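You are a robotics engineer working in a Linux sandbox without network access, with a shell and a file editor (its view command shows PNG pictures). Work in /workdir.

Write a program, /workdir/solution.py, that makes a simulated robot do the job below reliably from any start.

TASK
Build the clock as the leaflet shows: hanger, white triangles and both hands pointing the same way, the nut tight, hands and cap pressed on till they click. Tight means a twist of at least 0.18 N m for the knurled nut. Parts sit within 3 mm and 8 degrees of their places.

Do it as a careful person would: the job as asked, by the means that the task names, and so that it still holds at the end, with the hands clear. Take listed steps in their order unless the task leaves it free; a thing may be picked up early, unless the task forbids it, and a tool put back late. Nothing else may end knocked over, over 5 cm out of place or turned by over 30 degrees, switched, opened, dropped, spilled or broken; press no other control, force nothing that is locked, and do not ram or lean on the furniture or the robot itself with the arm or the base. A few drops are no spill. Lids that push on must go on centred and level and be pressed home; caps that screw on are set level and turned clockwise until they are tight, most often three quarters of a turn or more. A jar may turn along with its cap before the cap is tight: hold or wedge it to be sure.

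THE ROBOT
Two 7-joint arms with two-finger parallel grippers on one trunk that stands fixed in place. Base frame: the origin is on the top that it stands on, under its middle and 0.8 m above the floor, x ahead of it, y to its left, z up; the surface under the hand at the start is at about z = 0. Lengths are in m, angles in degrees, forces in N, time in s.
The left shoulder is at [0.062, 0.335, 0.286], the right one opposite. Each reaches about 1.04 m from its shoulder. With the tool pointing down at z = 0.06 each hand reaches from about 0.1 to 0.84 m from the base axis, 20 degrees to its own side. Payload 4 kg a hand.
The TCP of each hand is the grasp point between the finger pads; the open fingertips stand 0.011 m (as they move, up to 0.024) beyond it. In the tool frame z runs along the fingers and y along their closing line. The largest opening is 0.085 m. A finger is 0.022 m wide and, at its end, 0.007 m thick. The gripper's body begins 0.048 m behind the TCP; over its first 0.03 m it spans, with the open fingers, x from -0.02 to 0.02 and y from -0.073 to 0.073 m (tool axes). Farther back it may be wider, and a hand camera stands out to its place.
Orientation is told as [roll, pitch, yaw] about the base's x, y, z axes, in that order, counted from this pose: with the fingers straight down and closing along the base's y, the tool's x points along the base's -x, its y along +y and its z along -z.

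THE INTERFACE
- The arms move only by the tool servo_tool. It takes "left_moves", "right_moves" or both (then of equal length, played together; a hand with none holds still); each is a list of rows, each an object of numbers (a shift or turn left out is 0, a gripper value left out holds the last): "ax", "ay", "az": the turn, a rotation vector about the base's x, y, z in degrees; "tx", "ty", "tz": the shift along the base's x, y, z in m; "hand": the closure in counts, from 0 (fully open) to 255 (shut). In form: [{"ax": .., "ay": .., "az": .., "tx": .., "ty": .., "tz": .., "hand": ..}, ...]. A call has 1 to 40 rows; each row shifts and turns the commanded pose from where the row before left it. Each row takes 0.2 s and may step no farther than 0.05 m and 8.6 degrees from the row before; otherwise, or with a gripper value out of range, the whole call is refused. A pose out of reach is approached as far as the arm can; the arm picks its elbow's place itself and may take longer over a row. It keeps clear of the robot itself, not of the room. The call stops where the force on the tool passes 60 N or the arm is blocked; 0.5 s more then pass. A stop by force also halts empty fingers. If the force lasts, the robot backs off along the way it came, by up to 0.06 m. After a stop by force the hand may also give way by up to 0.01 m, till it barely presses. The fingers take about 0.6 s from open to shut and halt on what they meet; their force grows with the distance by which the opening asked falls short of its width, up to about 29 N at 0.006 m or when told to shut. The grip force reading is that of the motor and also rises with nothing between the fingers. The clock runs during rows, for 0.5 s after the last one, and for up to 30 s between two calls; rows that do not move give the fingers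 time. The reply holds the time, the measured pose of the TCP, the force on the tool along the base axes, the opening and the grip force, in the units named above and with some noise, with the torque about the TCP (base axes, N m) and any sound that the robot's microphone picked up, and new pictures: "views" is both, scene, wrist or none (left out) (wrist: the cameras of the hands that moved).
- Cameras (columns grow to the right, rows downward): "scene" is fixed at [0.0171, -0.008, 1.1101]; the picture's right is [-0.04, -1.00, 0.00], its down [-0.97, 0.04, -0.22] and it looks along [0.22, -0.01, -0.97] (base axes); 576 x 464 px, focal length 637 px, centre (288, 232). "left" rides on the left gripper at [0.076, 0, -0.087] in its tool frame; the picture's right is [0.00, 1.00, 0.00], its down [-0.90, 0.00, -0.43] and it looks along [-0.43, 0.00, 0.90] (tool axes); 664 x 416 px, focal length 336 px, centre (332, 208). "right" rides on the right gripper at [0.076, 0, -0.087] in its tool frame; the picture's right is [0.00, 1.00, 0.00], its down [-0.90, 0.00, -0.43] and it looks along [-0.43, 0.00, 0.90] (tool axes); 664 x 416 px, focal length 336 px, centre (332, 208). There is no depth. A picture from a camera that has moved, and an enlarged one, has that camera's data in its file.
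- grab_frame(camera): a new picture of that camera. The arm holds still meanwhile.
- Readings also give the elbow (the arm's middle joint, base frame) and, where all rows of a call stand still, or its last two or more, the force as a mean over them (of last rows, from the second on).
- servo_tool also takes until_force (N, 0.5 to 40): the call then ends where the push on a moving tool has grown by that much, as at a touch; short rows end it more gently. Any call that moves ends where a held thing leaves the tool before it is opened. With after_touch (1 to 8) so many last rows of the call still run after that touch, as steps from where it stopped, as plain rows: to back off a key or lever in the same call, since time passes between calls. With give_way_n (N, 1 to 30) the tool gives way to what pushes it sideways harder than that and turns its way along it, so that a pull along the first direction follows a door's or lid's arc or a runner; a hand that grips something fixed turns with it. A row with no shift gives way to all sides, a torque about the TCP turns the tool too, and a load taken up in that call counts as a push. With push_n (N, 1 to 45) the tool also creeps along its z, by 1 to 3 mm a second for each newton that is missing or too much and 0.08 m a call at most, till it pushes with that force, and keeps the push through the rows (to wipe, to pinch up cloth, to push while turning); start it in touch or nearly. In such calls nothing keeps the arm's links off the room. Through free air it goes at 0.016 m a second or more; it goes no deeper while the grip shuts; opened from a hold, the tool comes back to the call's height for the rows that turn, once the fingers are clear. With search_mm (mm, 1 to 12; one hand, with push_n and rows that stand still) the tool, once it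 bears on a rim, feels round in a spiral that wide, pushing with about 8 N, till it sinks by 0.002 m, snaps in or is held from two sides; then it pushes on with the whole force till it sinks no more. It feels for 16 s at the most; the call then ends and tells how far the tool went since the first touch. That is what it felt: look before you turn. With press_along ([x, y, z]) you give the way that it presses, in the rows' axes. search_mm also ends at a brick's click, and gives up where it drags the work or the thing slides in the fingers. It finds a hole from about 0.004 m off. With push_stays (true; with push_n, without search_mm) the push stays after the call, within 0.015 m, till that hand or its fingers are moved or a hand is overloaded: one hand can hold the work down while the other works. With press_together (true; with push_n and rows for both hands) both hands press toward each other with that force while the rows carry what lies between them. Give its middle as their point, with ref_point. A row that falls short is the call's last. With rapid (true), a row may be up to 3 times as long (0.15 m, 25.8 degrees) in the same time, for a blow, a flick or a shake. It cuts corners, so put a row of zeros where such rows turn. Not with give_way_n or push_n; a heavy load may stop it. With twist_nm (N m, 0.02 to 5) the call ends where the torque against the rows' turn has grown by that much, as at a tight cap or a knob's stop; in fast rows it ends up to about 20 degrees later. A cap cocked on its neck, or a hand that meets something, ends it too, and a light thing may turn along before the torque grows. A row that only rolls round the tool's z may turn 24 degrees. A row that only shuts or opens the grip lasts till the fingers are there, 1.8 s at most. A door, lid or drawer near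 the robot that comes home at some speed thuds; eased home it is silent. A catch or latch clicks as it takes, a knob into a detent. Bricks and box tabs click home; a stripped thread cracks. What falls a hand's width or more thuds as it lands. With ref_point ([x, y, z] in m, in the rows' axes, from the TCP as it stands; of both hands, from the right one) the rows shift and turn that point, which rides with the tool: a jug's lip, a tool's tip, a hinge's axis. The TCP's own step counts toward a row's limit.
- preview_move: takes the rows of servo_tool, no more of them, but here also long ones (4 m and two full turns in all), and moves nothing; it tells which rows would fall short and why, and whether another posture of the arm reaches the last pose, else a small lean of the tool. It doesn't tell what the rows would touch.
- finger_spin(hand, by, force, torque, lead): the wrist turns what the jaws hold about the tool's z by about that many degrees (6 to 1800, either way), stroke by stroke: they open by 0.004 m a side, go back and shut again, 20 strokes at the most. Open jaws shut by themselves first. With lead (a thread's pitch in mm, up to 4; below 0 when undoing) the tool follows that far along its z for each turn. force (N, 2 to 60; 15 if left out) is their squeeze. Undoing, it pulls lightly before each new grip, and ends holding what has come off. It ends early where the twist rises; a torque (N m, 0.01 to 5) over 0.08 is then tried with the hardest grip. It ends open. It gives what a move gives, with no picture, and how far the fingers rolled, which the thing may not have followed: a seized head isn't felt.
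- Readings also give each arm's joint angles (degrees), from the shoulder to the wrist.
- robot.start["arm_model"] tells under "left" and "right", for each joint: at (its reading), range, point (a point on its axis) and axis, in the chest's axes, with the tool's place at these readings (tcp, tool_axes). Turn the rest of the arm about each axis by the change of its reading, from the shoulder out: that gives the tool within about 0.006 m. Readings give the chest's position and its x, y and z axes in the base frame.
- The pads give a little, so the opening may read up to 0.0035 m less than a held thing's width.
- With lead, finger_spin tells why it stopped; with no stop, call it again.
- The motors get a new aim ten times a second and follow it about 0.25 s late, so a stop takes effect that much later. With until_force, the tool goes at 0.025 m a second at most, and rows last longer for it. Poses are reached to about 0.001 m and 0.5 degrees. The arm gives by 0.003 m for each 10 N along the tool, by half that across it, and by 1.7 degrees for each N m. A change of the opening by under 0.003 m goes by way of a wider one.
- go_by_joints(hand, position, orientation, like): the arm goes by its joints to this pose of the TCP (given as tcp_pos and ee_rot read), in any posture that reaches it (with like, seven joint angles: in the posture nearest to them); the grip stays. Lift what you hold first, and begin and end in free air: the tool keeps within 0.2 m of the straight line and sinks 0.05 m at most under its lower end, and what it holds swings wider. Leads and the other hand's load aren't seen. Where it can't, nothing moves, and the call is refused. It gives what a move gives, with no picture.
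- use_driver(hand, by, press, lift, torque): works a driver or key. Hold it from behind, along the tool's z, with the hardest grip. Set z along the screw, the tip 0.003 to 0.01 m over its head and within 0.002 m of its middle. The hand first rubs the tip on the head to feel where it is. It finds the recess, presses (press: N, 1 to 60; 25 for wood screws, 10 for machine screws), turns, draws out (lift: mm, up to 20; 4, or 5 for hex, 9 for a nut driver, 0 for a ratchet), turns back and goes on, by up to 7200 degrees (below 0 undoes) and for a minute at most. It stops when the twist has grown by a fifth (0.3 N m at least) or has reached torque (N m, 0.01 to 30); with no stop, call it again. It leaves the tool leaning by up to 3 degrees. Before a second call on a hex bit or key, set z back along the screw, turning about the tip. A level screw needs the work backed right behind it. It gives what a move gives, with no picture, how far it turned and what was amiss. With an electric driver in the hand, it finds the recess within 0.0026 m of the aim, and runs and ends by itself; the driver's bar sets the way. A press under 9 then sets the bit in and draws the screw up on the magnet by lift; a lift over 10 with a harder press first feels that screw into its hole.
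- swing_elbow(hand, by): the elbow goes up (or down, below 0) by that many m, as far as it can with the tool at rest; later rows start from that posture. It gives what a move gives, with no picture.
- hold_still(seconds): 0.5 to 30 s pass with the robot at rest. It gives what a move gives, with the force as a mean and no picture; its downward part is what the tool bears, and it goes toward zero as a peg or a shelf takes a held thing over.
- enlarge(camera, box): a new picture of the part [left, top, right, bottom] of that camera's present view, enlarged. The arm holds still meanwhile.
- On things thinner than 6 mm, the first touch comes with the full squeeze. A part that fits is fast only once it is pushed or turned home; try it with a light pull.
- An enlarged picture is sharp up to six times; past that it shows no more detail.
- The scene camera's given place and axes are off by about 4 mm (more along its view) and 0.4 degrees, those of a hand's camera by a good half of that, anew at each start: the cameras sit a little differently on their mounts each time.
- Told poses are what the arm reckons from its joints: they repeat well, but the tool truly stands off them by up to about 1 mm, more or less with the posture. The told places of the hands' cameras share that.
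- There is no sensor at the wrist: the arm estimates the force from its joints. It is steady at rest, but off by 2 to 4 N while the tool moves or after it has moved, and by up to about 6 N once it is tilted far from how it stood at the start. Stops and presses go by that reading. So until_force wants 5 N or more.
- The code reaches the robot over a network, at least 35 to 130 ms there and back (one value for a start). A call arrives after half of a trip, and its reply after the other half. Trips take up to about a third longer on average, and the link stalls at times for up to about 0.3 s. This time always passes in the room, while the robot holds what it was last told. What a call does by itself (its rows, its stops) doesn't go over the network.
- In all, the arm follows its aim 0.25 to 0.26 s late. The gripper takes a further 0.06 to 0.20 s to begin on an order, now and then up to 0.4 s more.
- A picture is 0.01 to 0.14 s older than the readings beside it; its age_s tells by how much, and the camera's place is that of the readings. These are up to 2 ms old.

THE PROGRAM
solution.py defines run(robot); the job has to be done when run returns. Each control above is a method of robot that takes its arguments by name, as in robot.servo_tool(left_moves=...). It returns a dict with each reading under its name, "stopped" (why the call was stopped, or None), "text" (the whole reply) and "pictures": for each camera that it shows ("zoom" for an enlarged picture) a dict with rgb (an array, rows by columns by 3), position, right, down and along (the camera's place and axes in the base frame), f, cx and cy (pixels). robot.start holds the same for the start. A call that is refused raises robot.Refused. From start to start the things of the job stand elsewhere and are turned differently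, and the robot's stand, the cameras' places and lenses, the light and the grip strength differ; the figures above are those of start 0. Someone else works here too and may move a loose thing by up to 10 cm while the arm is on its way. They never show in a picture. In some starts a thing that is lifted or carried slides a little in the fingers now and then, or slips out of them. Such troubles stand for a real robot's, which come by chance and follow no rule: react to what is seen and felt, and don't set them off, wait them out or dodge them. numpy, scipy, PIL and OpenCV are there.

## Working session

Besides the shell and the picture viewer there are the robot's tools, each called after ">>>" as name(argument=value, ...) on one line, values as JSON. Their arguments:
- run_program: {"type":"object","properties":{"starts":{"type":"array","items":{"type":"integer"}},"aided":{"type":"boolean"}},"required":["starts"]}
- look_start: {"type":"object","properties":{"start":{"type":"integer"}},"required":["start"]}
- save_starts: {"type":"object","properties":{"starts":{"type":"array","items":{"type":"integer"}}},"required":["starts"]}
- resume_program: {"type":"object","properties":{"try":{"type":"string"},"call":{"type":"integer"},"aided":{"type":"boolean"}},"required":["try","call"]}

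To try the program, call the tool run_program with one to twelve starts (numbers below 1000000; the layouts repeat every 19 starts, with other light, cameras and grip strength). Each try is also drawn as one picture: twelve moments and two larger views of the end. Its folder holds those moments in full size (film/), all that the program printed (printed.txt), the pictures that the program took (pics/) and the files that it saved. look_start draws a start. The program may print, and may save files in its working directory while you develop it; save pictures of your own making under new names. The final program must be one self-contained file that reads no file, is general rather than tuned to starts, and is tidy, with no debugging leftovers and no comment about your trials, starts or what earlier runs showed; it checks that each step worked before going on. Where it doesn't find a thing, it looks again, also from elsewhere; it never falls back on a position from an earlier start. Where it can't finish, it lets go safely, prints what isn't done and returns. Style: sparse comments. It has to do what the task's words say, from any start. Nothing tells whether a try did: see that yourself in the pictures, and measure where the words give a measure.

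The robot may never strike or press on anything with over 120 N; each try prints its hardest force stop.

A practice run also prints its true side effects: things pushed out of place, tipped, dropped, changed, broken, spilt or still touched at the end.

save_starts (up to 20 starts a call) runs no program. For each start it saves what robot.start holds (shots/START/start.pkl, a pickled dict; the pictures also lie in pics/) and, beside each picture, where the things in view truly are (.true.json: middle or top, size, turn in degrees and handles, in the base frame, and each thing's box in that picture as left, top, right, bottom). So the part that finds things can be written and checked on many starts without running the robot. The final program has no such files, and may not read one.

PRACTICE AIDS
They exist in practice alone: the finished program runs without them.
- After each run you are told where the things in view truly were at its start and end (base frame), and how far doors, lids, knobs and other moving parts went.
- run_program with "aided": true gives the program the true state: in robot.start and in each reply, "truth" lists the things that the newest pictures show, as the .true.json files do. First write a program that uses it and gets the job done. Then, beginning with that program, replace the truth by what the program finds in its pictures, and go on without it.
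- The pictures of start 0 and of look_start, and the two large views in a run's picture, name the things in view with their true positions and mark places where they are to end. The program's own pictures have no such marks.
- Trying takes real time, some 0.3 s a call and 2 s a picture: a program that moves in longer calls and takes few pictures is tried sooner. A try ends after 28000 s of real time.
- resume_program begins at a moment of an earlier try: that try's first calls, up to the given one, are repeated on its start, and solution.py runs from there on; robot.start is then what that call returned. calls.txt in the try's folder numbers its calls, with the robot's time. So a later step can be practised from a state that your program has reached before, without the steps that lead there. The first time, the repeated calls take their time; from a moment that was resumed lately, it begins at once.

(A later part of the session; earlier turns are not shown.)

```bash
cd /workdir; cat src/e_hands.py
```

```text
# ---------------------------------------------------------------- moving about, looking and handling

class Slipped(Failed):
    """The part is no longer between the fingers."""


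SURE = .68


def along_sight(view, hand, pose, middle, before, may_slide):
    """One camera hardly tells how far off a held part is. It is taken to lie as deep in the fingers as before,
    unless the picture shows it shifted the way it would slide, or at a quite different size."""
    seen = pose(middle)
    ray = unit(seen - view.camera.p)
    down = unit(hand.R @ (-hand.R[2] * (1, 0, 1)))
    across = down - ray * (down @ ray)
    shift = (seen - before) @ unit(across)
    if may_slide and shift > .0008 and norm(across) > .3:
        before = before + down * shift / norm(across)
    change = (before - seen) @ hand.axis
    return Pose(pose.p + ray * change / (ray @ hand.axis), pose.R) if abs(change) < .005 else pose


class Hands:
    def __init__(self, robot):
        self.link = Link(robot)
        self.arms = [Arm(self.link, name) for name in ('left', 'right')]
        self.bench = None
        self.shunned, self.mirages = [], []

    def other(self, arm):
        return self.arms[arm is self.arms[0]]

    # moving

    def is_clear(self, arm, pose, solids):
        points = pose(np.r_[gripper(round(arm.gap, 2))[0][::3], arm.load])
        if self.bench is None:
            return points[:, 2].min() > .29
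        return (points[:, 2].min() > .088 and distance(solids, points).min() > .014
                and self.bench.clutter.distance(points).min() > .02)

    def route(self, arm, goal, q):
        """The way the joints would take by turning evenly, raised or pushed out where something stands in it."""
        start, solids = Pose(arm.aim, arm.aim_R), self.bench.things() if self.bench else []
        n = max(2, math.ceil(np.abs(q - arm.q).max() / 7), math.ceil(norm(goal.p - start.p) / .025))
        shares = np.linspace(0, 1, n + 1)
        path = [Pose(*arm.forward(arm.q + t * (q - arm.q))[:2]) for t in shares]
        misses = [np.r_[want.p - got.p, turn_between(got.R, want.R)]
                  for want, got in ((start, path[0]), (goal, path[-1]))]
        fixes = [(1 - t) * misses[0] + t * misses[1] for t in shares]
        path = [Pose(pose.p + fix[:3], turn(fix[3:]) @ pose.R) for pose, fix in zip(path, fixes)]
        detours = [way * k * .015 for way in (Z, X) for k in range(17)]
        lifts = np.array([next((d for d in detours if self.is_clear(arm, Pose(pose.p + d, pose.R), solids)), 0 * Z)
                          for pose in path])
        lifts = ndimage.uniform_filter1d(ndimage.maximum_filter1d(lifts, 5, 0), 3, 0)
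        return [Pose(pose.p + lift, pose.R) for pose, lift in zip(path, lifts)] + [goal]

    def travel(self, arm, p, R):
        q = effort(arm, p, R)[1]
        if q is None:
            return False
        path = self.route(arm, Pose(p, R), q)
        if arm.can_follow(path) and arm.follow(path):
            arm.trim()
            return True
        self.check_grip(arm)
        if not arm.line(at_height(arm.aim, max(arm.aim[2], .24))):
            arm.line(vec(.33, arm.aim[1] / 2, max(arm.aim[2], .24)))
        above = at_height(p, max(p[2], .24))
        q = effort(arm, above, R)[1]
        arrived = q is not None and arm.swing(above, R, q) and arm.can_go(p) and arm.line(p)
        self.check_grip(arm)
        return arrived

    def perch(self, arm, p, yaws, lean=0):
        """Brings the hand to a place, turned whichever of the given ways is easiest."""
        turns = sorted((tool(yaw, lean) for yaw in yaws), key=lambda R: effort(arm, p, R)[0])
        return any(self.travel(arm, p, R) for R in turns[:3])

    def park(self, arm):
        if not arm.parked:
            arm.parked = self.perch(arm, vec(.17, .66 * arm.side, .38), arm.side * vec(150, 90, 30))

    def use(self, arm):
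        self.park(self.other(arm))
        return arm

    def nearest_arm(self, p):
        return max(self.arms, key=lambda arm: arm.side * p[1] - .08 * arm.parked)

    def check_grip(self, arm):
        if len(arm.load) and arm.gap < arm.least_gap:
            raise Slipped

    # looking

    def look(self, arm, at=None, span=.06, level=None):
        """A picture without the fingers and, given a height, without the firm things that stand above it."""
        view = arm.look(at, span)
        if arm.ground is None and at is None:
            arm.ground = view.table_tint
        for link in finger_links(round(arm.gap, 3)):
            view.hide(arm.pose(link))
        if level is not None:
            view.hide_behind(self.bench.walls(), level)
        return view

    def settle(self, view, kind, fit):
        """One picture hardly tells how far off a part is, so it is put on whatever it can lie on."""
        pose, eye = fit.pose, view.camera.p
        centre = pose(kind.middle)
        doubt = .03 * norm(centre - eye) + .002
        if pose.tilt < 30 or pose.tilt > 150 and not kind.length:
            R = pose.upright().R if pose.tilt < 90 else turn(X, 180)
            if rest := self.bench.lay(eye, kind, Pose(centre - R @ kind.middle, R)):
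                flat = refine([view], kind.shape, rest, (3, 3, .1, 0, 0, 5 * bool(kind.length)))
                near = norm(rest(kind.middle) - centre) < doubt
                if flat.support > fit.support * (.97 if pose.leans else .85) or near and not pose.leans:
                    return flat
        rest = self.bench.lay(eye, kind, pose)
        if rest and pose.leans and norm(rest.p - pose.p) < 1.5 * doubt:
            return Fit(rest, fit.support, fit.gain)
        return Fit(pose, .85 * fit.support * (centre[2] > -.008), fit.gain)

    def recognise(self, view, kind, middle, radius, known=None):
        """Finds a part in an enlarged picture. Earlier pictures of a known part help where it lies at a slant."""
        fits = identify(view, kind, middle, radius, known and known.pose)[:4]
        if not fits:
            return Fit(Pose(middle))
        best = self.settle(view, kind, fits[0])
        if best.pose.leans and known and known.views:
            earlier = max(known.views, key=lambda v: angle(v.camera.p - middle, view.camera.p - middle))
            both = max((triangulate(view, earlier, kind.shape, fit) for fit in fits), key=lambda fit: fit.gain)
            here = rate([view], kind.shape, kind.plainest(both.pose))
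            print(f'   alone {best.pose.p.round(4)} s{best.support:.2f} t{best.pose.tilt:.0f} both {both.pose.p.round(4)} s{both.support:.2f}/{here.support:.2f} t{both.pose.tilt:.0f} base {angle(earlier.camera.p - middle, view.camera.p - middle):.0f}')  #dbg
            if both.support > .55 and here.support > .88 * fits[0].support:
                wide_base = angle(earlier.camera.p - middle, view.camera.p - middle) > 20
                laid = self.settle(view, kind, here)
                return here if wide_base and norm(laid.pose(kind.middle) - here.pose(kind.middle)) > .003 else laid
        return best

    def scan(self, arm, kinds, level=.012, alone=.5, slack=1):
        """Takes a wide picture, and an enlarged one of each patch in it that might be a part not yet found.
        slack widens what passes for the patch of a part."""
        bench, close_ups = self.bench, []
        view = self.look(arm, level=level + .012)
        view.hide_behind([bench.leaflet], .002)
        bench.parts = [part for part in bench.parts if not self.gone(view, part)]
        for kind in sorted(kinds, key=lambda k: -k.size):
            area, extent = vec(*kind.area), vec(.4 * kind.length, 1.4 * (kind.length + kind.width + kind.height / 2))
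            for p in blobs(view, kind.colours, area * (1 / slack, slack), extent * (1 / slack, slack), level, alone):
                known = [s for part in bench.parts if part.trust > SURE and (slack == 1 or part.kind is kind)
                         for s in part.solids()]
                refuted = sum(k is kind and norm((q - p)[:2]) < .015 for k, q in self.mirages) > (slack > 1)
                if not self.missing(kind) or refuted or not bench.could_lie_at(p) or distance(known, p[None])[0] < .005:
                    continue
                close = next((c for at, c in close_ups if norm(at - p) < .01), None)
                if close is None:
                    close = self.look(arm, p, .085, level + .012)
                    close_ups.append((p, close))
                fit = self.recognise(close, kind, p, .008 * slack + .55 * kind.length)
                print(f'   scan {kind.name} {p.round(3)} s{fit.support:.2f} g{fit.gain:.0f} t{fit.pose.tilt:.0f} z{fit.pose.p[2]:.3f}')  #dbg
                part = Part(kind, fit.pose, fit.support, views=[close])
                if fit.support > .6 and close.share(part.top) > .65 and bench.could_rest(part):
                    self.note(part)
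        return view

    def gone(self, view, part):
        """Whether a wide picture shows nothing but bare wood where a part lay."""
        if part.placed or view.share(part.points) < 1 or self.bench.sees(view.camera.p, part) < 1:
            return False
        inside = view.silhouette(part.kind.shape, part.pose, view.hidden.shape) > 0
        around = cv2.dilate(inside.astype(np.uint8), np.ones((5, 5), np.uint8)) > 0
        bare = view.colours['table'][inside].mean() > .85 and painted(view, part.kind)[around].sum() < .1 * inside.sum()
        if bare: print('   gone', part.kind.name, part.pose.p)  #dbg
        return bare

    def note(self, part):
        """Enters a part in the list, which keeps of each kind only as many as the kit has, the likeliest ones.
        False if it is only one of those in their places, seen again."""
        others = [p for p in self.bench.parts if p is not part]
        fitted = [p for p in others if p.placed and p.kind is part.kind]
        if not part.placed and any(norm(p.middle - part.middle) < .006 for p in fitted):
            return False
        kept = [p for p in others if p.placed or norm(p.middle - part.middle) > (.013 if part.placed else .008)]
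        same = sorted((p for p in kept + [part] if p.kind is part.kind), key=lambda p: -p.trust)
        self.bench.parts = [p for p in kept + [part] if p not in same[LOOSE.get(part.kind, 1):]]
        return True

    def missing(self, kind):
        return sum(part.kind is kind and part.trust > SURE for part in self.bench.parts) < LOOSE.get(kind, 1)

    def stands(self, around):
        """Where to look from, as place, yaw and the height looked at; those near a given place come first."""
        frame, face = self.bench.frame, self.bench.face
        near = at_height(np.clip(around, (.22, -.4, 0), (frame.p[0] + .1, .4, 1)), .27)
        stands = [(near, 0, .012), (near, 180, .012), (at_height(frame.p, .25), 180, .07)]
        stands += [(vec(x, y, .32), yaw, .012) for y in sorted((-.3, -.1, .1, .3), key=lambda y: abs(y - around[1]))
                   for x, yaw in ((.2, 0), (.39, 180))]
        return stands + [(face(vec(x, y, .1)), yaw, .012)
                         for x, y, yaw in ((-.1, 0, 0), (0, -.13, 90), (0, .13, -90), (.07, 0, 180))]

    def scan_from(self, stand, kinds, slack=1):
        p, yaw, level = stand
        arm = self.use(self.nearest_arm(p))
        arm.set_gap(.085)
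        if self.perch(arm, p, (yaw, yaw + 25, yaw - 25), 5 * (p[0] < .3)):
            self.scan(arm, kinds, level, .2 * (slack == 1 and level < .05), slack)

    def search(self, kind, around):
        """Looks for a part that is not where it was: close by, all over the bench, and then again less choosily."""
        for slack in (1, 2.5):
            for stand in self.stands(around):
                self.scan_from(stand, [kind], slack)
                for part in self.bench.loose(kind):
                    if part.trust <= SURE and len(part.views) == 1 and not self.examine(part):
                        self.forget(part)
                if not self.missing(kind):
                    return
            if self.bench.loose(kind):
                return

    def forget(self, part):
        self.mirages.append((part.kind, part.middle))
        self.bench.parts = [other for other in self.bench.parts if other is not part]

    def spot(self, arm, part):
        """A fresh look at a part from close by; False if it isn't there, None if it is hidden from here."""
        kind = part.kind
        if self.bench.sees((arm.pose @ arm.bracket).p, part) < .7:
            return None
        view = self.look(arm, part.pose(kind.bulk), .045 + .8 * kind.length, part.middle[2] + .007)
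        if view.share(part.top) < .4:
            print('   hidden')  #dbg
            return None
        fit = self.recognise(view, kind, part.middle, .016, part)
        print(f'   spot {kind.name} {fit.pose.p.round(4)} s{fit.support:.2f} t{fit.pose.tilt:.0f}')  #dbg
        DEBUG('spot', view, kind.shape, fit)  #dbg
        if fit.support < .5 or view.share(Part(kind, fit.pose).top) < .35:
            return False
        part.pose, part.support, part.views = fit.pose, fit.support, part.views[-3:] + [view]
        return self.note(part)

    def vantages(self, part):
        """Poses of the hands from which a part can be seen, the best first."""
        options, solids = [], self.bench.things()
        for arm, yaw, lean, far in product(self.arms, range(0, 360, 30), (0, 12, -20, -35), (.2, .26, .33)):
            R = tool(yaw, lean)
            eye = part.middle - far * R @ unit(vec(-.25, 0, 1))
            pose = Pose(eye - R @ arm.bracket.p, R)
            shown = self.bench.sees(eye, part)
            if shown > .7 and self.is_clear(arm, pose, solids):
                cost = effort(arm, pose.p, R)[0] + 8 * (1 - shown) + abs(lean) / 30 + 8 * far + .6 * arm.parked
                options.append((cost + max(-2 * arm.side * pose.p[1], 0), arm, pose))
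        return [(arm, pose) for cost, arm, pose in sorted(options, key=lambda o: o[0]) if cost < math.inf]

    def examine(self, part):
        """Looks at a part from where nothing is in the way, and from a second side if that leaves any doubt."""
        print('  examine', part.kind.name, part.pose.p)  #dbg
        tried, sights = [], []
        for arm, pose in self.vantages(part):
            if len(tried) < 4 and all(abs(wrap(pose.yaw - yaw)) > 70 for yaw in tried):
                tried.append(pose.yaw)
                self.use(arm).set_gap(.06)
                if self.travel(arm, pose.p, pose.R) and (seen := self.spot(arm, part)) is not None:
                    sights.append(seen)
                    if len(sights) > 1 or seen and part.support > .8 and not part.pose.leans:
                        break
        return any(sights)

    def in_hand(self, arm, kind, held, lifted=True):
        """Where the part now sits in the tool's axes."""
        self.check_grip(arm)
        view = arm.look(arm.pose(held(kind.bulk)), .04 + .7 * kind.length)
        hand, pivot = arm.pose, Pose(held(kind.middle))
        blade_shows = kind is HANGER or kind.length and held.R[0, 0] > 0
        rolls = range(-30, 31, 3) if blade_shows and kind is not HANGER else (0,)
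        swings = (10, 22, 36, 50, 64, 78) if kind.length or kind.thin else (10, 22, 36)
        rolled, swung = ([hand @ Pose(pivot.p, R) @ pivot.inverse() @ held for R in turns] for turns in (
            [turn(held.axis, b) for b in rolls],
            [turn(Y, side * a) @ turn(held.axis, b) for a in swings for side in (1, -1) for b in rolls[::2]]))
        starts = sweep(view, kind.shape, rolled, .006)[:1] + sweep(view, kind.shape, swung, .008)[:3]
        spin = 8 if blade_shows else 0
        steady = refine([view], kind.shape, starts[0][1], (4, .5, 1, 0, 0, spin), frame=hand.R)
        free = max((refine([view], kind.shape, pose, (4, .5, 5, .5, 10, spin), frame=hand.R) for _, pose in starts),
                   key=lambda fit: fit.gain)
        margin = .15 if kind is STEEL else .04  # tipped the other way, a plain ring looks much the same
        turned = angle(free.pose.axis, steady.pose.axis) > 3 and free.support > steady.support + margin
        askew = kind.length and angle(free.pose.axis, -hand.axis) > 20
        fit = free if turned or askew else steady
        a, b, was = hand.inverse() @ steady.pose, hand.inverse() @ free.pose, held  #dbg
        if fit.support > (.45 if blade_shows or not kind.length else .3):
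            pose = fit.pose if askew else along_sight(view, hand, fit.pose, kind.middle, hand(pivot.p), lifted)
            if kind.bore:
                start = sweep(view, kind.bore, [pose], .002, .0002)[0][1]
                hole = refine([view], kind.bore, start, (1, 1, .1, 0, 0, 0), (.5, .4, .3), hand.R)
                pose = hole.pose if hole.support > .5 else pose
            held = hand.inverse() @ pose
        print(f'   hand {kind.name} was {(was.p*1e3).round(1)} now {(held.p*1e3).round(1)} steady z{a.p[2]*1e3:.1f} s{steady.support:.2f} free z{b.p[2]*1e3:.1f} s{free.support:.2f} turn {angle(a.axis, b.axis):.1f}{"!" * bool(turned)} gap {arm.gap}')  #dbg
        DEBUG('hand', view, kind.shape, Fit(hand @ held, fit.support))  #dbg
        arm.load, arm.holding = held(kind.points), (kind, held)
        return held

    # handling

    def pick(self, part, goal=None, moves=0):
        """Takes a part up. Returns the grasp and the part's pose in the tool, or None if it must be tried anew."""
        grasp = self.approach(part, goal, moves)
        if grasp and self.close_in(part, grasp) and (held := self.grip(part, grasp)):
            return grasp, self.lift(part, grasp, held)

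    def approach(self, part, goal, moves):
        """Brings a hand over a part, and settles how to take it by what it sees from there."""
        grasp, examined = None, False
        for _ in range(6):
            before, grasp = grasp, plan_grasp(self.bench, self.arms, part, goal, self.shunned, None, grasp, moves)
            if grasp:
                print(f'  grasp {part.kind.name} {grasp.arm.name} cost {grasp.cost:.1f} direct {grasp.direct} slant {angle(-grasp.pose.axis, Z):.0f} yaw {grasp.pose.yaw:.0f} open {grasp.opening} p {grasp.pose.p.round(4)}')  #dbg
                if not before or before.arm is not grasp.arm or before.opening != grasp.opening:
                    self.use(grasp.arm).set_gap(grasp.opening)
                if before and before.arm is grasp.arm and norm(turn_between(before.pose.R, grasp.pose.R)) < 25:
                    return grasp
                if not self.travel(grasp.arm, grasp.hover, grasp.pose.R):
                    return self.shun(grasp, 2)
                if self.spot(grasp.arm, part) or examined:
                    continue
            elif examined:
                return self.make_room(part)
            if not self.examine(part):
                self.forget(part)
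                return self.search(part.kind, part.middle)
            grasp, examined = None, True

    def close_in(self, part, grasp):
        """Goes most of the way and corrects the grasp by a last look; False if that shows something else."""
        arm, planned = grasp.arm, part.pose
        if not (arm.line(grasp.hover, grasp.pose.R) and arm.can_go(grasp.pose.p) and arm.line(grasp.back(.035))):
            arm.line(grasp.hover)
            return self.shun(grasp, 2)
        lost = self.spot(arm, part) is False and not grasp.strikes
        R = part.pose.R @ planned.R.T if part.kind.length else align(planned.axis, part.pose.axis)
        if lost or norm(part.pose.p - planned.p) > .005 or norm(turn_between(np.eye(3), R)) > 12:
            arm.line(grasp.hover)
            return self.shun(grasp)
        grasp.pose = Pose(part.pose.p + R @ (grasp.pose.p - planned.p), R @ grasp.pose.R)
        return True

    def grip(self, part, grasp):
        arm, kind = grasp.arm, part.kind
        way = grasp.pose.axis
        arm.trim()
        creep({arm: grasp.pose}, way, [.012])
        between = part.points[np.abs(grasp.pose.local(part.points)[:, 0]) < .012]
        scraping = kind.thin and grasp.pose(tip_length(kind.width) * Z)[2] > between[:, 2].min() - .0003
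        if arm.touch_down(grasp.back(-.005 * scraping) - arm.aim, 6, .0115 if scraping else .009):
            if (grasp.pose.p - arm.p) @ way > .003:
                arm.line(grasp.hover)
                return self.shun(grasp, 2)
            print(f'   touched {(grasp.pose.p - arm.p) @ way:.4f} F {arm.force}')  #dbg
            if not scraping:
                arm.shift(-way * .0015)
        square_on = grasp.width == kind.width
        narrowest = min(kind.width, grasp.width if square_on or kind.thin else kind.height)
        arm.set_gap(max(narrowest - kind.squeeze, 0))
        held = arm.pose.inverse() @ part.pose
        R = align(held.axis, held.axis * (1, 0, 1)) @ held.R if square_on else held.R
        held = Pose(held(kind.middle) * (1, 0, 1) - R @ kind.middle, R)
        arm.load, arm.holding, arm.least_gap = held(kind.points), (kind, held), narrowest - .7 * kind.squeeze
        print(f'   gripped gap {arm.gap} force {arm.reading("grasp_force")} at {(arm.p - grasp.pose.p).round(4)}')  #dbg
        if not arm.least_gap < arm.gap < max(kind.width, grasp.width) + .003:
            self.let_go(arm, grasp.opening, grasp.hover)
            return self.shun(grasp)
        self.bench.parts.remove(part)
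        return self.in_hand(arm, kind, held, lifted=False)

    def lift(self, part, grasp, held):
        arm = grasp.arm
        if self.bench.on_shaft(part.middle):
            arm.shift((SHAFT_TOP + .01 - part.pose.p[2]) * Z, step=.004)
        elif arm.line(grasp.back(.012), step=.006):
            arm.line(grasp.hover, step=.03)
        return self.in_hand(arm, part.kind, held)

    def shun(self, grasp, strikes=1):
        """After two strikes a grasp is not tried again."""
        print('  shun', strikes)  #dbg
        self.shunned += [grasp] * strikes

    def make_room(self, part):
        """No grip is free: moves the nearest loose neighbour away, or lets the shunned grips be tried again."""
        near = [p for p in self.bench.parts if p is not part and not p.placed and p.kind in LOOSE
                and distance(p.solids(), part.middle[None])[0] < .05
                and plan_grasp(self.bench, self.arms, p, shunned=self.shunned)]
        if near:
            self.move_aside(min(near, key=lambda p: distance(p.solids(), part.middle[None])[0]))
        elif self.shunned:
            self.shunned = []
        else:
            raise Failed(f'the {part.kind.name} lies where no hand can take it')

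    def let_go(self, arm, gap, back_to):
        arm.load = arm.load[:0]
        arm.set_gap(gap)
        arm.line(arm.aim + .012 * unit(back_to - arm.aim), step=.006)
        arm.line(back_to)

    def set_down(self, arm, kind, held):
        tried = []
        while len(tried) < 5 and (pose := plan_set_down(self.bench, arm, kind, held, tried)):
            tried.append(pose.p)
            if not (self.travel(arm, pose.p + .1 * Z, pose.R) and arm.can_go(pose.p)):
                continue
            before, held = held, self.in_hand(arm, kind, held)
            if angle(before.axis, held.axis) > 5 and len(tried) < 3:
                continue
            sag = max(0, pose(before(kind.points))[:, 2].min() - pose(held(kind.points))[:, 2].min())
            arm.line(pose.p + (.006 + sag) * Z, step=.03)
            self.check_grip(arm)
            if arm.touch_down(-(.008 + sag) * Z, 5):
                arm.shift(.0013 * Z)
            self.note(Part(kind, arm.pose @ held))
            print(f'  set down {kind.name} {(arm.pose @ held).p.round(4)} tilt {(arm.pose @ held).tilt:.0f} short {(arm.p - pose.p)[2]:.4f}')  #dbg
            self.let_go(arm, arm.gap + .012, arm.aim - .04 * pose.axis + .07 * Z)
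            return
        raise Failed(f'no free place for the {kind.name}')

    def recover(self, kind):
        """After a slip: looks for the part from where it fell."""
        arm = next(arm for arm in self.arms if len(arm.load))
        print(f'the {kind.name} slipped out of the {arm.name} hand')
        arm.load, fell = arm.load[:0], arm.p
        arm.sync()
        arm.line(at_height(arm.p, max(arm.p[2], .15)))
        self.search(kind, fell)

    def move_aside(self, part):
        try:
            if taken := self.pick(part):
                self.set_down(taken[0].arm, part.kind, taken[1])
        except Slipped:
            self.recover(part.kind)

    def fetch(self, kind, goal):
        """Gets a part into a hand, gripped along its axis. One that lies badly is first set down better; a stud is
        stood up, since its peg can't be seen in the hand. One that has fallen on the face goes first."""
        moves = 0
        for _ in range(20):
            if not self.bench.loose(kind):
                self.search(kind, goal.p)
            if not self.bench.loose(kind):
                raise Failed(f'the {kind.name} is nowhere to be seen')
            part = min(self.bench.loose(kind),
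                       key=lambda p: (p.middle[2] < FACE_TOP, p.trust < SURE, norm(p.middle - goal.p)))
            if taken := self.pick(part, goal, moves):
                grasp, held = taken
                if grasp.direct and not (kind is STUD and part.pose.leans and moves < 5):
                    return grasp.arm, held
                self.set_down(grasp.arm, kind, held)
                moves += 1
        raise Failed(f'the {kind.name} could not be picked up')
```

```bash
cd /workdir; ls runs/037_start160; ls runs/037_start160/pics | wc -l; tail -40 runs/037_start160/calls.txt | cut -c1-260; cat runs/037_start160/printed.txt
```

```text
calls.txt
film
film.png
pics
printed.txt
solution.py
302
595 1135.9 s servo_tool
596 1137.1 s servo_tool
597 1138.3 s servo_tool
598 1140.4 s servo_tool
599 1141.7 s servo_tool
600 1142.7 s servo_tool
601 1143.7 s servo_tool
602 1143.8 s enlarge
603 1145.0 s servo_tool
604 1145.1 s preview_move
605 1146.5 s servo_tool
606 1147.4 s servo_tool
607 1148.4 s servo_tool
608 1149.4 s servo_tool
609 1151.6 s servo_tool
610 1152.9 s servo_tool
611 1154.3 s servo_tool
612 1155.7 s servo_tool
613 1157.1 s servo_tool
614 1158.2 s servo_tool
615 1162.2 s servo_tool
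616 1163.2 s servo_tool
617 1164.4 s servo_tool
618 1165.3 s servo_tool
619 1165.4 s enlarge
620 1165.6 s preview_move
621 1169.4 s servo_tool
622 1169.5 s enlarge
623 1170.9 s servo_tool
624 1171.0 s preview_move
625 1173.0 s servo_tool
626 1173.0 s enlarge
627 1173.2 s preview_move
628 1175.2 s servo_tool
629 1175.3 s enlarge
630 1175.4 s enlarge
631 1175.6 s enlarge
632 1175.8 s enlarge
633 1176.0 s preview_move
634 1184.0 s servo_tool
done: finding the parts
done: hanger
done: rubber washer
done: clearing round the movement
done: face
done: steel washer
done: knurled nut
the nut is tight at about 0.3 N m
done: tightening the nut
done: squaring the face
done: stud 1
done: stud 2
done: stud 3
done: stud 4
done: hour hand
done: minute hand
done: cap
done: last check
```

View /workdir/runs/037_start160/film.png

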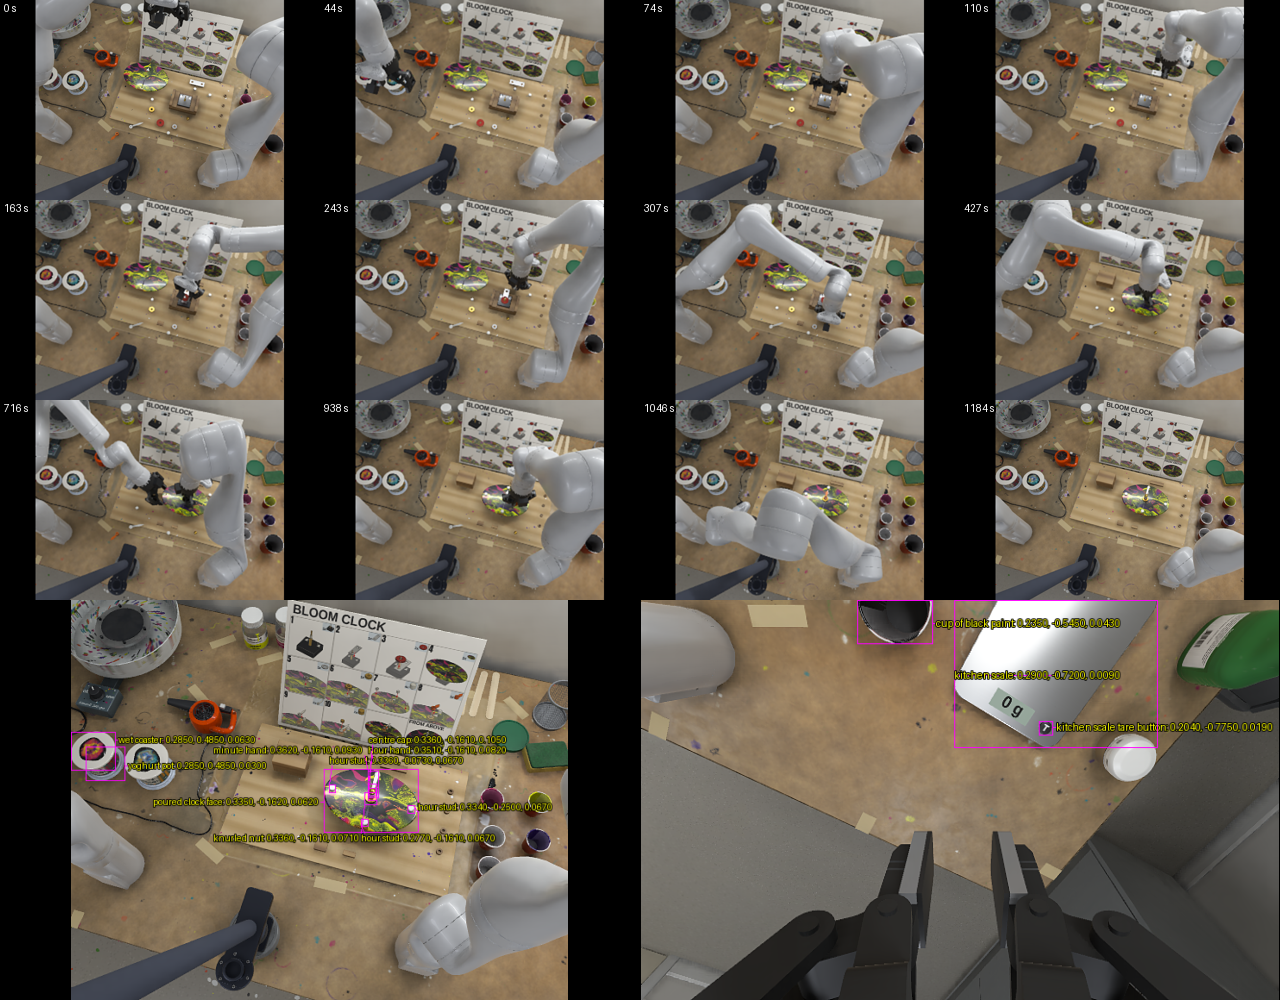

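```bash
cd /workdir; sed -n 268,282p src/f_job.py; cat src/b_kit.py; ls runs/037_start160/pics | tail -30; ls runs/037_start160/film
```

```text
                return

    def press_home(self, arm, kind, pose):
        """Presses with the fingertips on top of a part that is on the shaft, then eases off."""
        gap = .0075 * (kind is not CAP)
        arm.set_gap(gap)
        R = align(arm.aim_R[:, 2], -Z) @ arm.aim_R
        top = pose.p + (kind.height + tip_length(gap)) * Z
        if self.travel(arm, at_height(top, .16), R):
            creep({arm: Pose(top + .005 * Z, R)}, steps=(.012, .005, 0))
            free = arm.force[2]
            for depth in np.arange(.001, .0111, .002):
                arm.line(at_height(arm.aim, top[2] - depth), step=.001)
                print(f'   home {depth:.3f} at {(arm.p[2] - top[2]) * 1e3:.1f} F {arm.force} {self.link.sounds}')  #dbg
                if arm.force[2] - free > PRESS or kind is not CAP and self.clicked(kind):

# ---------------------------------------------------------------- the kit

BOARD_TOP, BLOCK_TOP, MOVEMENT_TOP, FACE_BOTTOM, FACE_TOP = .009, .017, .053, .059, .065
BUSH_TOP, HOUR_SHAFT_TOP, SHAFT_TOP = .0773, .089, .103


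@dataclass(eq=False)
class Kind:
    """A sort of part. Its origin is the bottom of its axis, and a blade or strap runs along its x."""
    name: str
    shape: Shape
    colours: tuple
    area: tuple  # of its patch of colour, mm2
    width: float
    height: float
    grip: tuple  # the heights between which the pads can take it
    tips: float  # the height that the fingertips go down to
    length: float = 0.0
    two_sided: bool = False
    squeeze: float = .007
    bore: Shape = None

    middle = property(lambda self: self.height / 2 * Z)
    bulk = property(lambda self: self.middle + self.length / 3 * X)
    thin = property(lambda self: self.height < .005)
    size = property(lambda self: max(self.width / 2, self.height / 2, self.length))

    def plainest(self, pose):
        """Of the poses that look the same, the one that is turned least."""
        if self.two_sided and pose.tilt > 90:
            pose = pose @ Pose(self.height * Z, turn(X, 180))
        return pose if self.length else Pose(pose.p, align(Z, pose.axis))

    @cached_property
    def points(self):
        turned = [np.c_[oval(r, r, n=12), np.full(12, z)] for r, z in self.shape.profile]
        flat = self.shape.lines[::4, :3]
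        return np.concatenate([*turned, flat, flat * (1, 1, 0)])


def clock_hand(bore, root, knee, wide, tip):
    blade = plate([(0, -root), (knee, -wide), (tip, 0), (knee, wide), (0, root)], 0, 2)
    return Shape([(7.35, 0), (7.5, 9.5), (7.2, 10)], bore, [blade], rims=[(7.35, 0), (7.35, 10)])


HANGER = Kind('hanger', Shape(outlines=[outline([(-11.7, -11.8), (57.7, -11.8), (57.7, 11.8), (-11.7, 11.8)], 2),
                                        outline(oval(4.75, 4.75), 2), outline(oval(5.3, 5.3, (46, 0)), 2)]),
              ('grey',), (700, 2300), .024, .002, (0, .002), -.002, .058, True,
              bore=Shape([(11.7, 0), (11.7, 2)], 4.75, rims=[]))
EYE, ENDS = Shape(outlines=[outline(oval(5, 5), 2)]), (Pose(0 * X), Pose(.046 * X, turn(Z, 180)))
RUBBER = Kind('rubber washer', Shape([(16.85, 0), (16.85, 4)], 4.6),
              ('red',), (350, 1400), .034, .004, (0, .004), -.0005, 0, True, .0045,
              Shape([(16.85, 0), (16.85, 4)], 4.6, rims=[]))
STEEL = Kind('steel washer', Shape([(10.7, 0), (10.7, 2)], rims=[(10.7, 2), (4.8, 2)]),
             ('grey',), (130, 600), .022, .002, (0, .002), -.003, 0, True, .004)
NUT = Kind('knurled nut', Shape([(12.55, 0), (12.7, 9)], 4.45),
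           ('gold', 'white'), (60, 1000), .025, .009, (0, .009), .0015, two_sided=True)
STUD = Kind('stud', Shape([(1.5, 0), (2.5, 2), (2.5, 6), (7, 6), (7, 14.6), (5.6, 16)]),
            ('grey', 'white'), (70, 420), .014, .016, (.006, .0146), .0075)
HOUR = Kind('hour hand', clock_hand(3.1, 2.05, 26.8, 5.9, 38),
            ('orange',), (70, 800), .015, .01, (0, .01), .003, .038)
MINUTE = Kind('minute hand', clock_hand(2, 2.8, 42, 4, 60),
              ('grey', 'white'), (110, 900), .015, .01, (0, .01), .003, .06)
CAP = Kind('cap', Shape([(6.5, 0), (6.5, 8), (5.2, 9.6), (3, 10.6), (0, 11)],
                        rims=[(6.5, 0), (2, 0), (6.5, 5.1), (6.5, 8)]),
           ('gold',), (35, 330), .013, .011, (0, .008), .0015)
LOOSE = {NUT: 1, STUD: 4, HOUR: 1, MINUTE: 1, CAP: 1}

SHAFT = [(4, 0), (4, 24.3), (2.8, 24.3), (2.8, 34.9), (2.1, 36), (1.6, 36), (1.6, 48.9), (.9, 50)]
MOVEMENT = Shape(SHAFT, outlines=[outline([(11.2, y - 5.05), (25.2, y), (11.2, y + 5.05)], .2) for y in (-19.6, 19.6)])
STUD_HOLES = [vec(.058, 0, 0), vec(0, -.088, 0), vec(-.058, 0, 0), vec(0, .088, 0)]
HOLE = Shape(outlines=[outline(oval(2.8, 2.8, n=20), 6)])
FACE = Shape(outlines=[skyline(oval(72, 105, n=96), 1, 4, 5), outline([(30, -8.2), (48.5, 0), (30, 8.2)], 6.2)]
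             + [outline(oval(2.8, 2.8, hole[:2] * 1000, 12), 6) for hole in STUD_HOLES])


def face_patch(hole):
    """The stud hole and the nearest stretch of the face's rim, with the hole as origin."""
    rim = skyline(oval(72, 105, -1000 * hole[:2], 320), 1, 4)
    return Shape(outlines=[rim[np.linalg.norm(rim[:, :2], axis=1) < .028], HOLE.lines, HOLE.lines])


def shaft_above(level, hub=False):
    """What still shows of the shaft when parts are stacked on it up to a height."""
    cut = (level - MOVEMENT_TOP) * 1000
    rest = [(r, z) for r, z in SHAFT if z > cut]
    return Shape([(rest[0][0], cut)] + rest, outlines=[outline(oval(7.35, 7.35), cut)] * hub, rims=rest)


def painted(view, kind):
    return np.any([view.colours[c] for c in kind.colours], 0)


def blobs(view, colours, area, extent, level, alone=0.0):
    """Places of the patches of a colour whose area (mm2) and extent (m) lie within bounds.
    alone: the share of a patch's surroundings that must be bare wood."""
    found = []
    for colour in colours:
        mask = (view.colours[colour] & (view.hidden == 0)).astype(np.uint8)
        mask = cv2.morphologyEx(mask, cv2.MORPH_OPEN, np.ones((2, 2), np.uint8))
        _, _, stats, centres = cv2.connectedComponentsWithStats(mask)
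        for (_, _, w, h, count), centre in zip(stats[1:], centres[1:]):
            p = view.on_level(centre, level)
            scale = view.scale(p)
            if area[0] < count * (1000 / scale) ** 2 < area[1] and extent[0] < max(w, h) / scale < extent[1]:
                ring = oval(.6 * w + .012 * scale, .6 * h + .012 * scale, centre)
                ring = ring[view.shows(ring)].astype(int)
                bare = view.colours['table'][ring[:, 1], ring[:, 0]].sum() / max(len(ring), 1)
                if bare >= alone:
                    found.append((-bare, len(found), p))
    return [p for *_, p in sorted(found)]


def leanings(kind):
    tilts = range(0, 61 if kind in (HANGER, STEEL) else 91 if kind.two_sided else 181, 15)
    rings = {tilt: max(1, round(20 * math.sin(math.radians(tilt)))) for tilt in tilts}
    return [turn(turn(Z, 360 * i / n) @ Y, tilt) for tilt, n in rings.items() for i in range(n)]


FREE, FROM_AFAR = (8, 8, 8, 20, 20, 10), (2.5, 2, 1.3, .9, .6, .4, .25, .25)


def unlike(things, degrees, pose=lambda thing: thing):
    """Leaves out each thing whose axis points nearly the same way as that of one before it."""
    kept = []
    for thing in things:
        if all(angle(pose(thing).axis, pose(other).axis) > degrees for other in kept):
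            kept.append(thing)
    return kept


def shaft_end(view, pose):
    """Of the hanger's two holes the smaller one goes over the shaft."""
    ends = [pose @ end for end in ENDS]
    holes = [view.match(EYE, end, .0008 * view.scale(end.p)) for end in ends]
    if not all(holes):
        return pose
    inward = [np.average(m.offsets, weights=m.strength + 1e-6) / view.scale(end.p) for m, end in zip(holes, ends)]
    return ends[np.argmax(inward)]


def identify(view, kind, middle, radius, last=None):
    """The likely poses, the best first, of a part whose middle or hub lies within radius of a place.
    last: how it lay before."""
    shape, own = kind.shape, painted(view, kind) & (view.hidden == 0)
    cover = COVER * (own - 1.0 * (view.colours['table'] & (view.hidden == 0))).astype(np.float32)

    def best(shape, poses, n, radius=radius, grain=.0005):
        return [pose for _, pose in sweep(view, shape, poses, radius, grain, cover)[:n]]

    poses = [Pose(middle - R @ kind.middle, R) for R in leanings(kind)]
    if kind is HANGER:
        flat = best(shape, [Pose(middle, turn(Z, a)) for a in range(0, 360, 6)], 2, grain=.001)
        sloping = best(shape, [Pose(middle, turn(Z, a) @ turn(axis, slope)) for a in range(0, 360, 8)
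                               for axis in (X, -X, Y, -Y) for slope in (20, 45)], 4, grain=.001)
        starts = [shaft_end(view, refine([view], shape, pose @ end, FREE, FROM_AFAR).pose)
                  for pose in flat + sloping for end in ENDS]
    else:
        starts = best(shape.body(), poses[:1], 1)
        starts += unlike(best(shape.body(), poses[1:], 200), 25)[:5 if kind.length else 24 if kind is CAP else 8]
        if kind.length:
            hubs = starts[:1] + [refine([view], shape.body(), pose, FREE).pose for pose in starts[1:]]
            hubs += [hub @ Pose(kind.height * Z, turn(X, 180)) for hub in hubs]
            spun = [[hub @ Pose(0 * Z, turn(Z, a)) for a in range(0, 360, 6)] for hub in hubs]
            starts = [pose for poses in spun for pose in best(shape, poses, 1, .002, .0009)]
    if last:
        starts += best(shape, [last], 1, .004)
    reaches = FROM_AFAR if kind.length else FROM_AFAR[2:]
    found = []
    for pose in starts:
        fit = refine([view], shape, pose, FREE, reaches)
        inside = (view.silhouette(shape, fit.pose, own.shape) > 0) & (view.hidden == 0)
        if own[inside].sum() > .35 * inside.sum():
            fit.gain += cover[inside].sum() * (1000 / view.scale(fit.pose.p)) ** 2
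            fit.gain *= 1 + (.25 if kind is STEEL else .08) * (not fit.pose.leans)
            found.append(Fit(kind.plainest(fit.pose), fit.support, fit.gain))
    return unlike(sorted(found, key=lambda fit: -fit.gain), 15, lambda fit: fit.pose)


def triangulate(view, earlier, shape, fit):
    """Fits a part to this picture and an earlier one, which settles how far off it is and which way it leans."""
    ray = unit(fit.pose.p - view.camera.p)
    poses = [Pose(fit.pose.p + by * ray, fit.pose.R) for by in np.arange(-.02, .021, .002)]
    fits = [refine([view, earlier], shape, start, FREE, FROM_AFAR[1:])
            for _, start in sweep(earlier, shape, poses, .001)[:3]]
    return max(fits, key=lambda f: f.gain, default=Fit(fit.pose))
617_zoom.json
617_zoom.png
625_zoom.json
625_zoom.png
629_zoom.json
629_zoom.png
633_zoom.json
633_zoom.png
636_zoom.json
636_zoom.png
639_zoom.json
639_zoom.png
640_zoom.json
640_zoom.png
654_zoom.json
654_zoom.png
671_zoom.json
671_zoom.png
675_zoom.json
675_zoom.png
679_zoom.json
679_zoom.png
682_zoom.json
682_zoom.png
683_zoom.json
683_zoom.png
684_zoom.json
684_zoom.png
685_zoom.json
685_zoom.png
00_0s.png
01_44s.png
02_74s.png
03_110s.png
04_163s.png
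05_243s.png
06_307s.png
07_427s.png
08_716s.png
09_938s.png
10_1046s.png
11_1184s.png
```

```bash
cd /workdir; cat mont.py; python mont.py v/m.png 3 0.7 runs/037_start160/pics/{639,640,654,671,675,679,682,683,684}_zoom.png; grep -n "" runs/037_start160/calls.txt | sed -n 570,600p | cut -c1-100; ls runs/037_start161/pics | tail -24
```

```text
import sys
from PIL import Image, ImageDraw
def mont(files,out,cols=3,scale=1.0,rot=False):
    ims=[Image.open(f).convert('RGB') for f in files]
    if rot: ims=[i.rotate(180) for i in ims]
    w=int(max(i.width for i in ims)*scale);h=int(max(i.height for i in ims)*scale)
    rows=(len(ims)+cols-1)//cols
    M=Image.new('RGB',(w*cols,h*rows))
    for k,i in enumerate(ims):
        i=i.resize((int(i.width*scale),int(i.height*scale)),Image.LANCZOS)
        ImageDraw.Draw(i).text((3,3),files[k].split('/')[-1],fill=(0,255,255))
        M.paste(i,((k%cols)*w,(k//cols)*h))
    M.save(out)
if __name__=='__main__':
    mont(sys.argv[4:],sys.argv[1],int(sys.argv[2]),float(sys.argv[3]))
570:570 1099.9 s preview_move
571:571 1108.5 s servo_tool
572:572 1109.3 s servo_tool
573:573 1109.4 s enlarge
574:574 1111.5 s servo_tool
575:575 1111.5 s preview_move
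576:576 1112.7 s servo_tool
577:577 1112.8 s enlarge
578:578 1114.5 s servo_tool
579:579 1116.5 s servo_tool
580:580 1117.6 s servo_tool
581:581 1117.7 s enlarge
582:582 1119.1 s servo_tool
583:583 1120.5 s servo_tool
584:584 1120.6 s enlarge
585:585 1120.9 s preview_move
586:586 1122.9 s servo_tool
587:587 1122.9 s enlarge
588:588 1123.0 s enlarge
589:589 1124.3 s servo_tool
590:590 1125.2 s servo_tool
591:591 1126.2 s servo_tool
592:592 1127.2 s servo_tool
593:593 1133.8 s servo_tool
594:594 1134.8 s servo_tool
595:595 1135.9 s servo_tool
596:596 1137.1 s servo_tool
597:597 1138.3 s servo_tool
598:598 1140.4 s servo_tool
599:599 1141.7 s servo_tool
600:600 1142.7 s servo_tool
647_zoom.json
647_zoom.png
651_zoom.json
651_zoom.png
654_zoom.json
654_zoom.png
657_zoom.json
657_zoom.png
658_zoom.json
658_zoom.png
673_zoom.json
673_zoom.png
690_zoom.json
690_zoom.png
694_zoom.json
694_zoom.png
697_zoom.json
697_zoom.png
698_zoom.json
698_zoom.png
699_zoom.json
699_zoom.png
700_zoom.json
700_zoom.png
```

View /workdir/v/m.png

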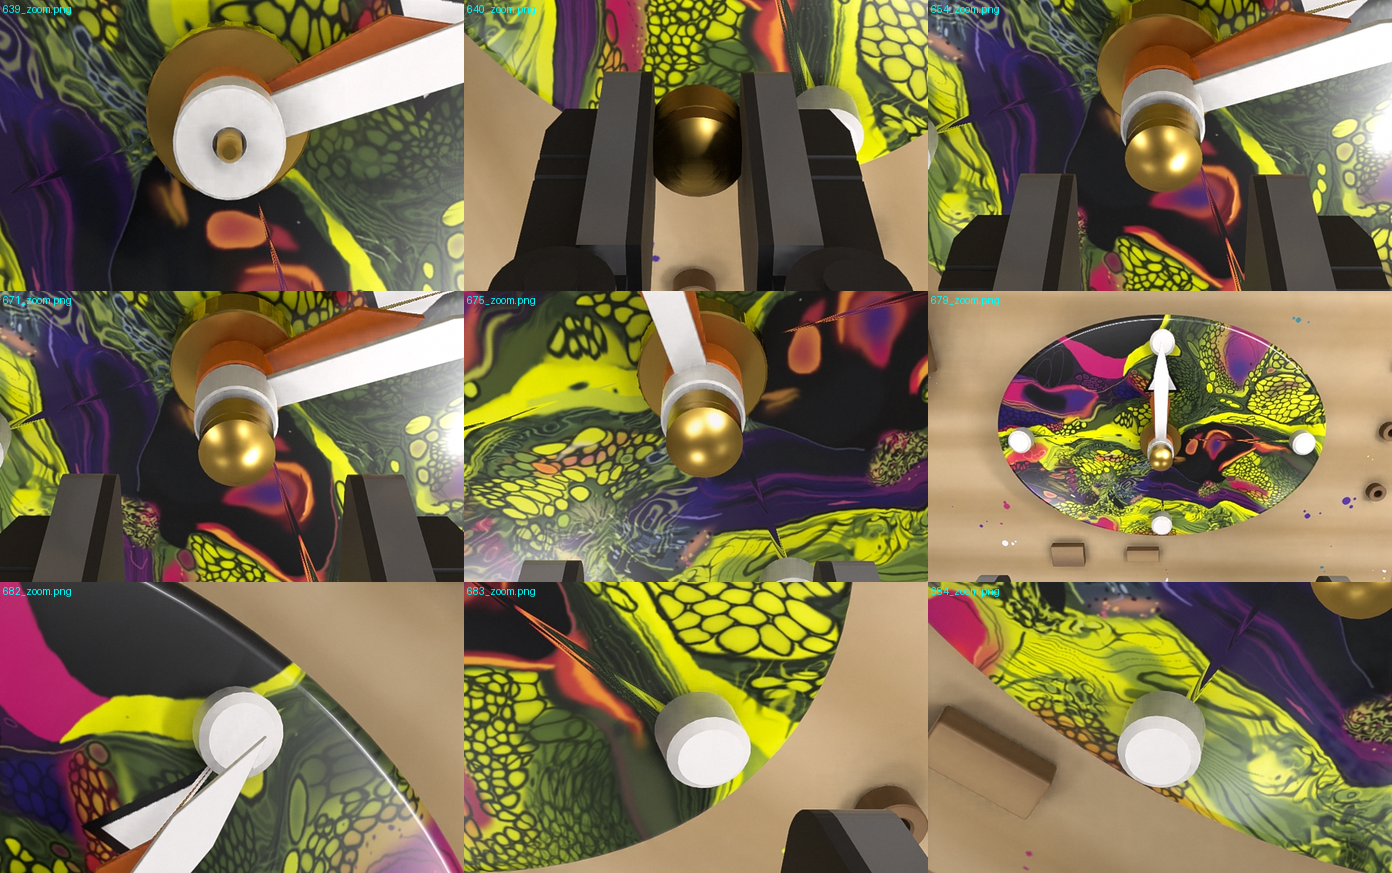

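```bash
cd /workdir; for r in runs/036_start14[5-9] runs/036_start15[0-5]; do echo == $r; awk '/done: minute hand/,/done: cap/' $r/log.txt | grep -E "stir|insert|press|home|seated" | cut -c1-220; done
```

```text
== runs/036_start145
== runs/036_start146
== runs/036_start147
== runs/036_start148
== runs/036_start149
== runs/036_start150
== runs/036_start151
== runs/036_start152
== runs/036_start153
== runs/036_start154
== runs/036_start155
```

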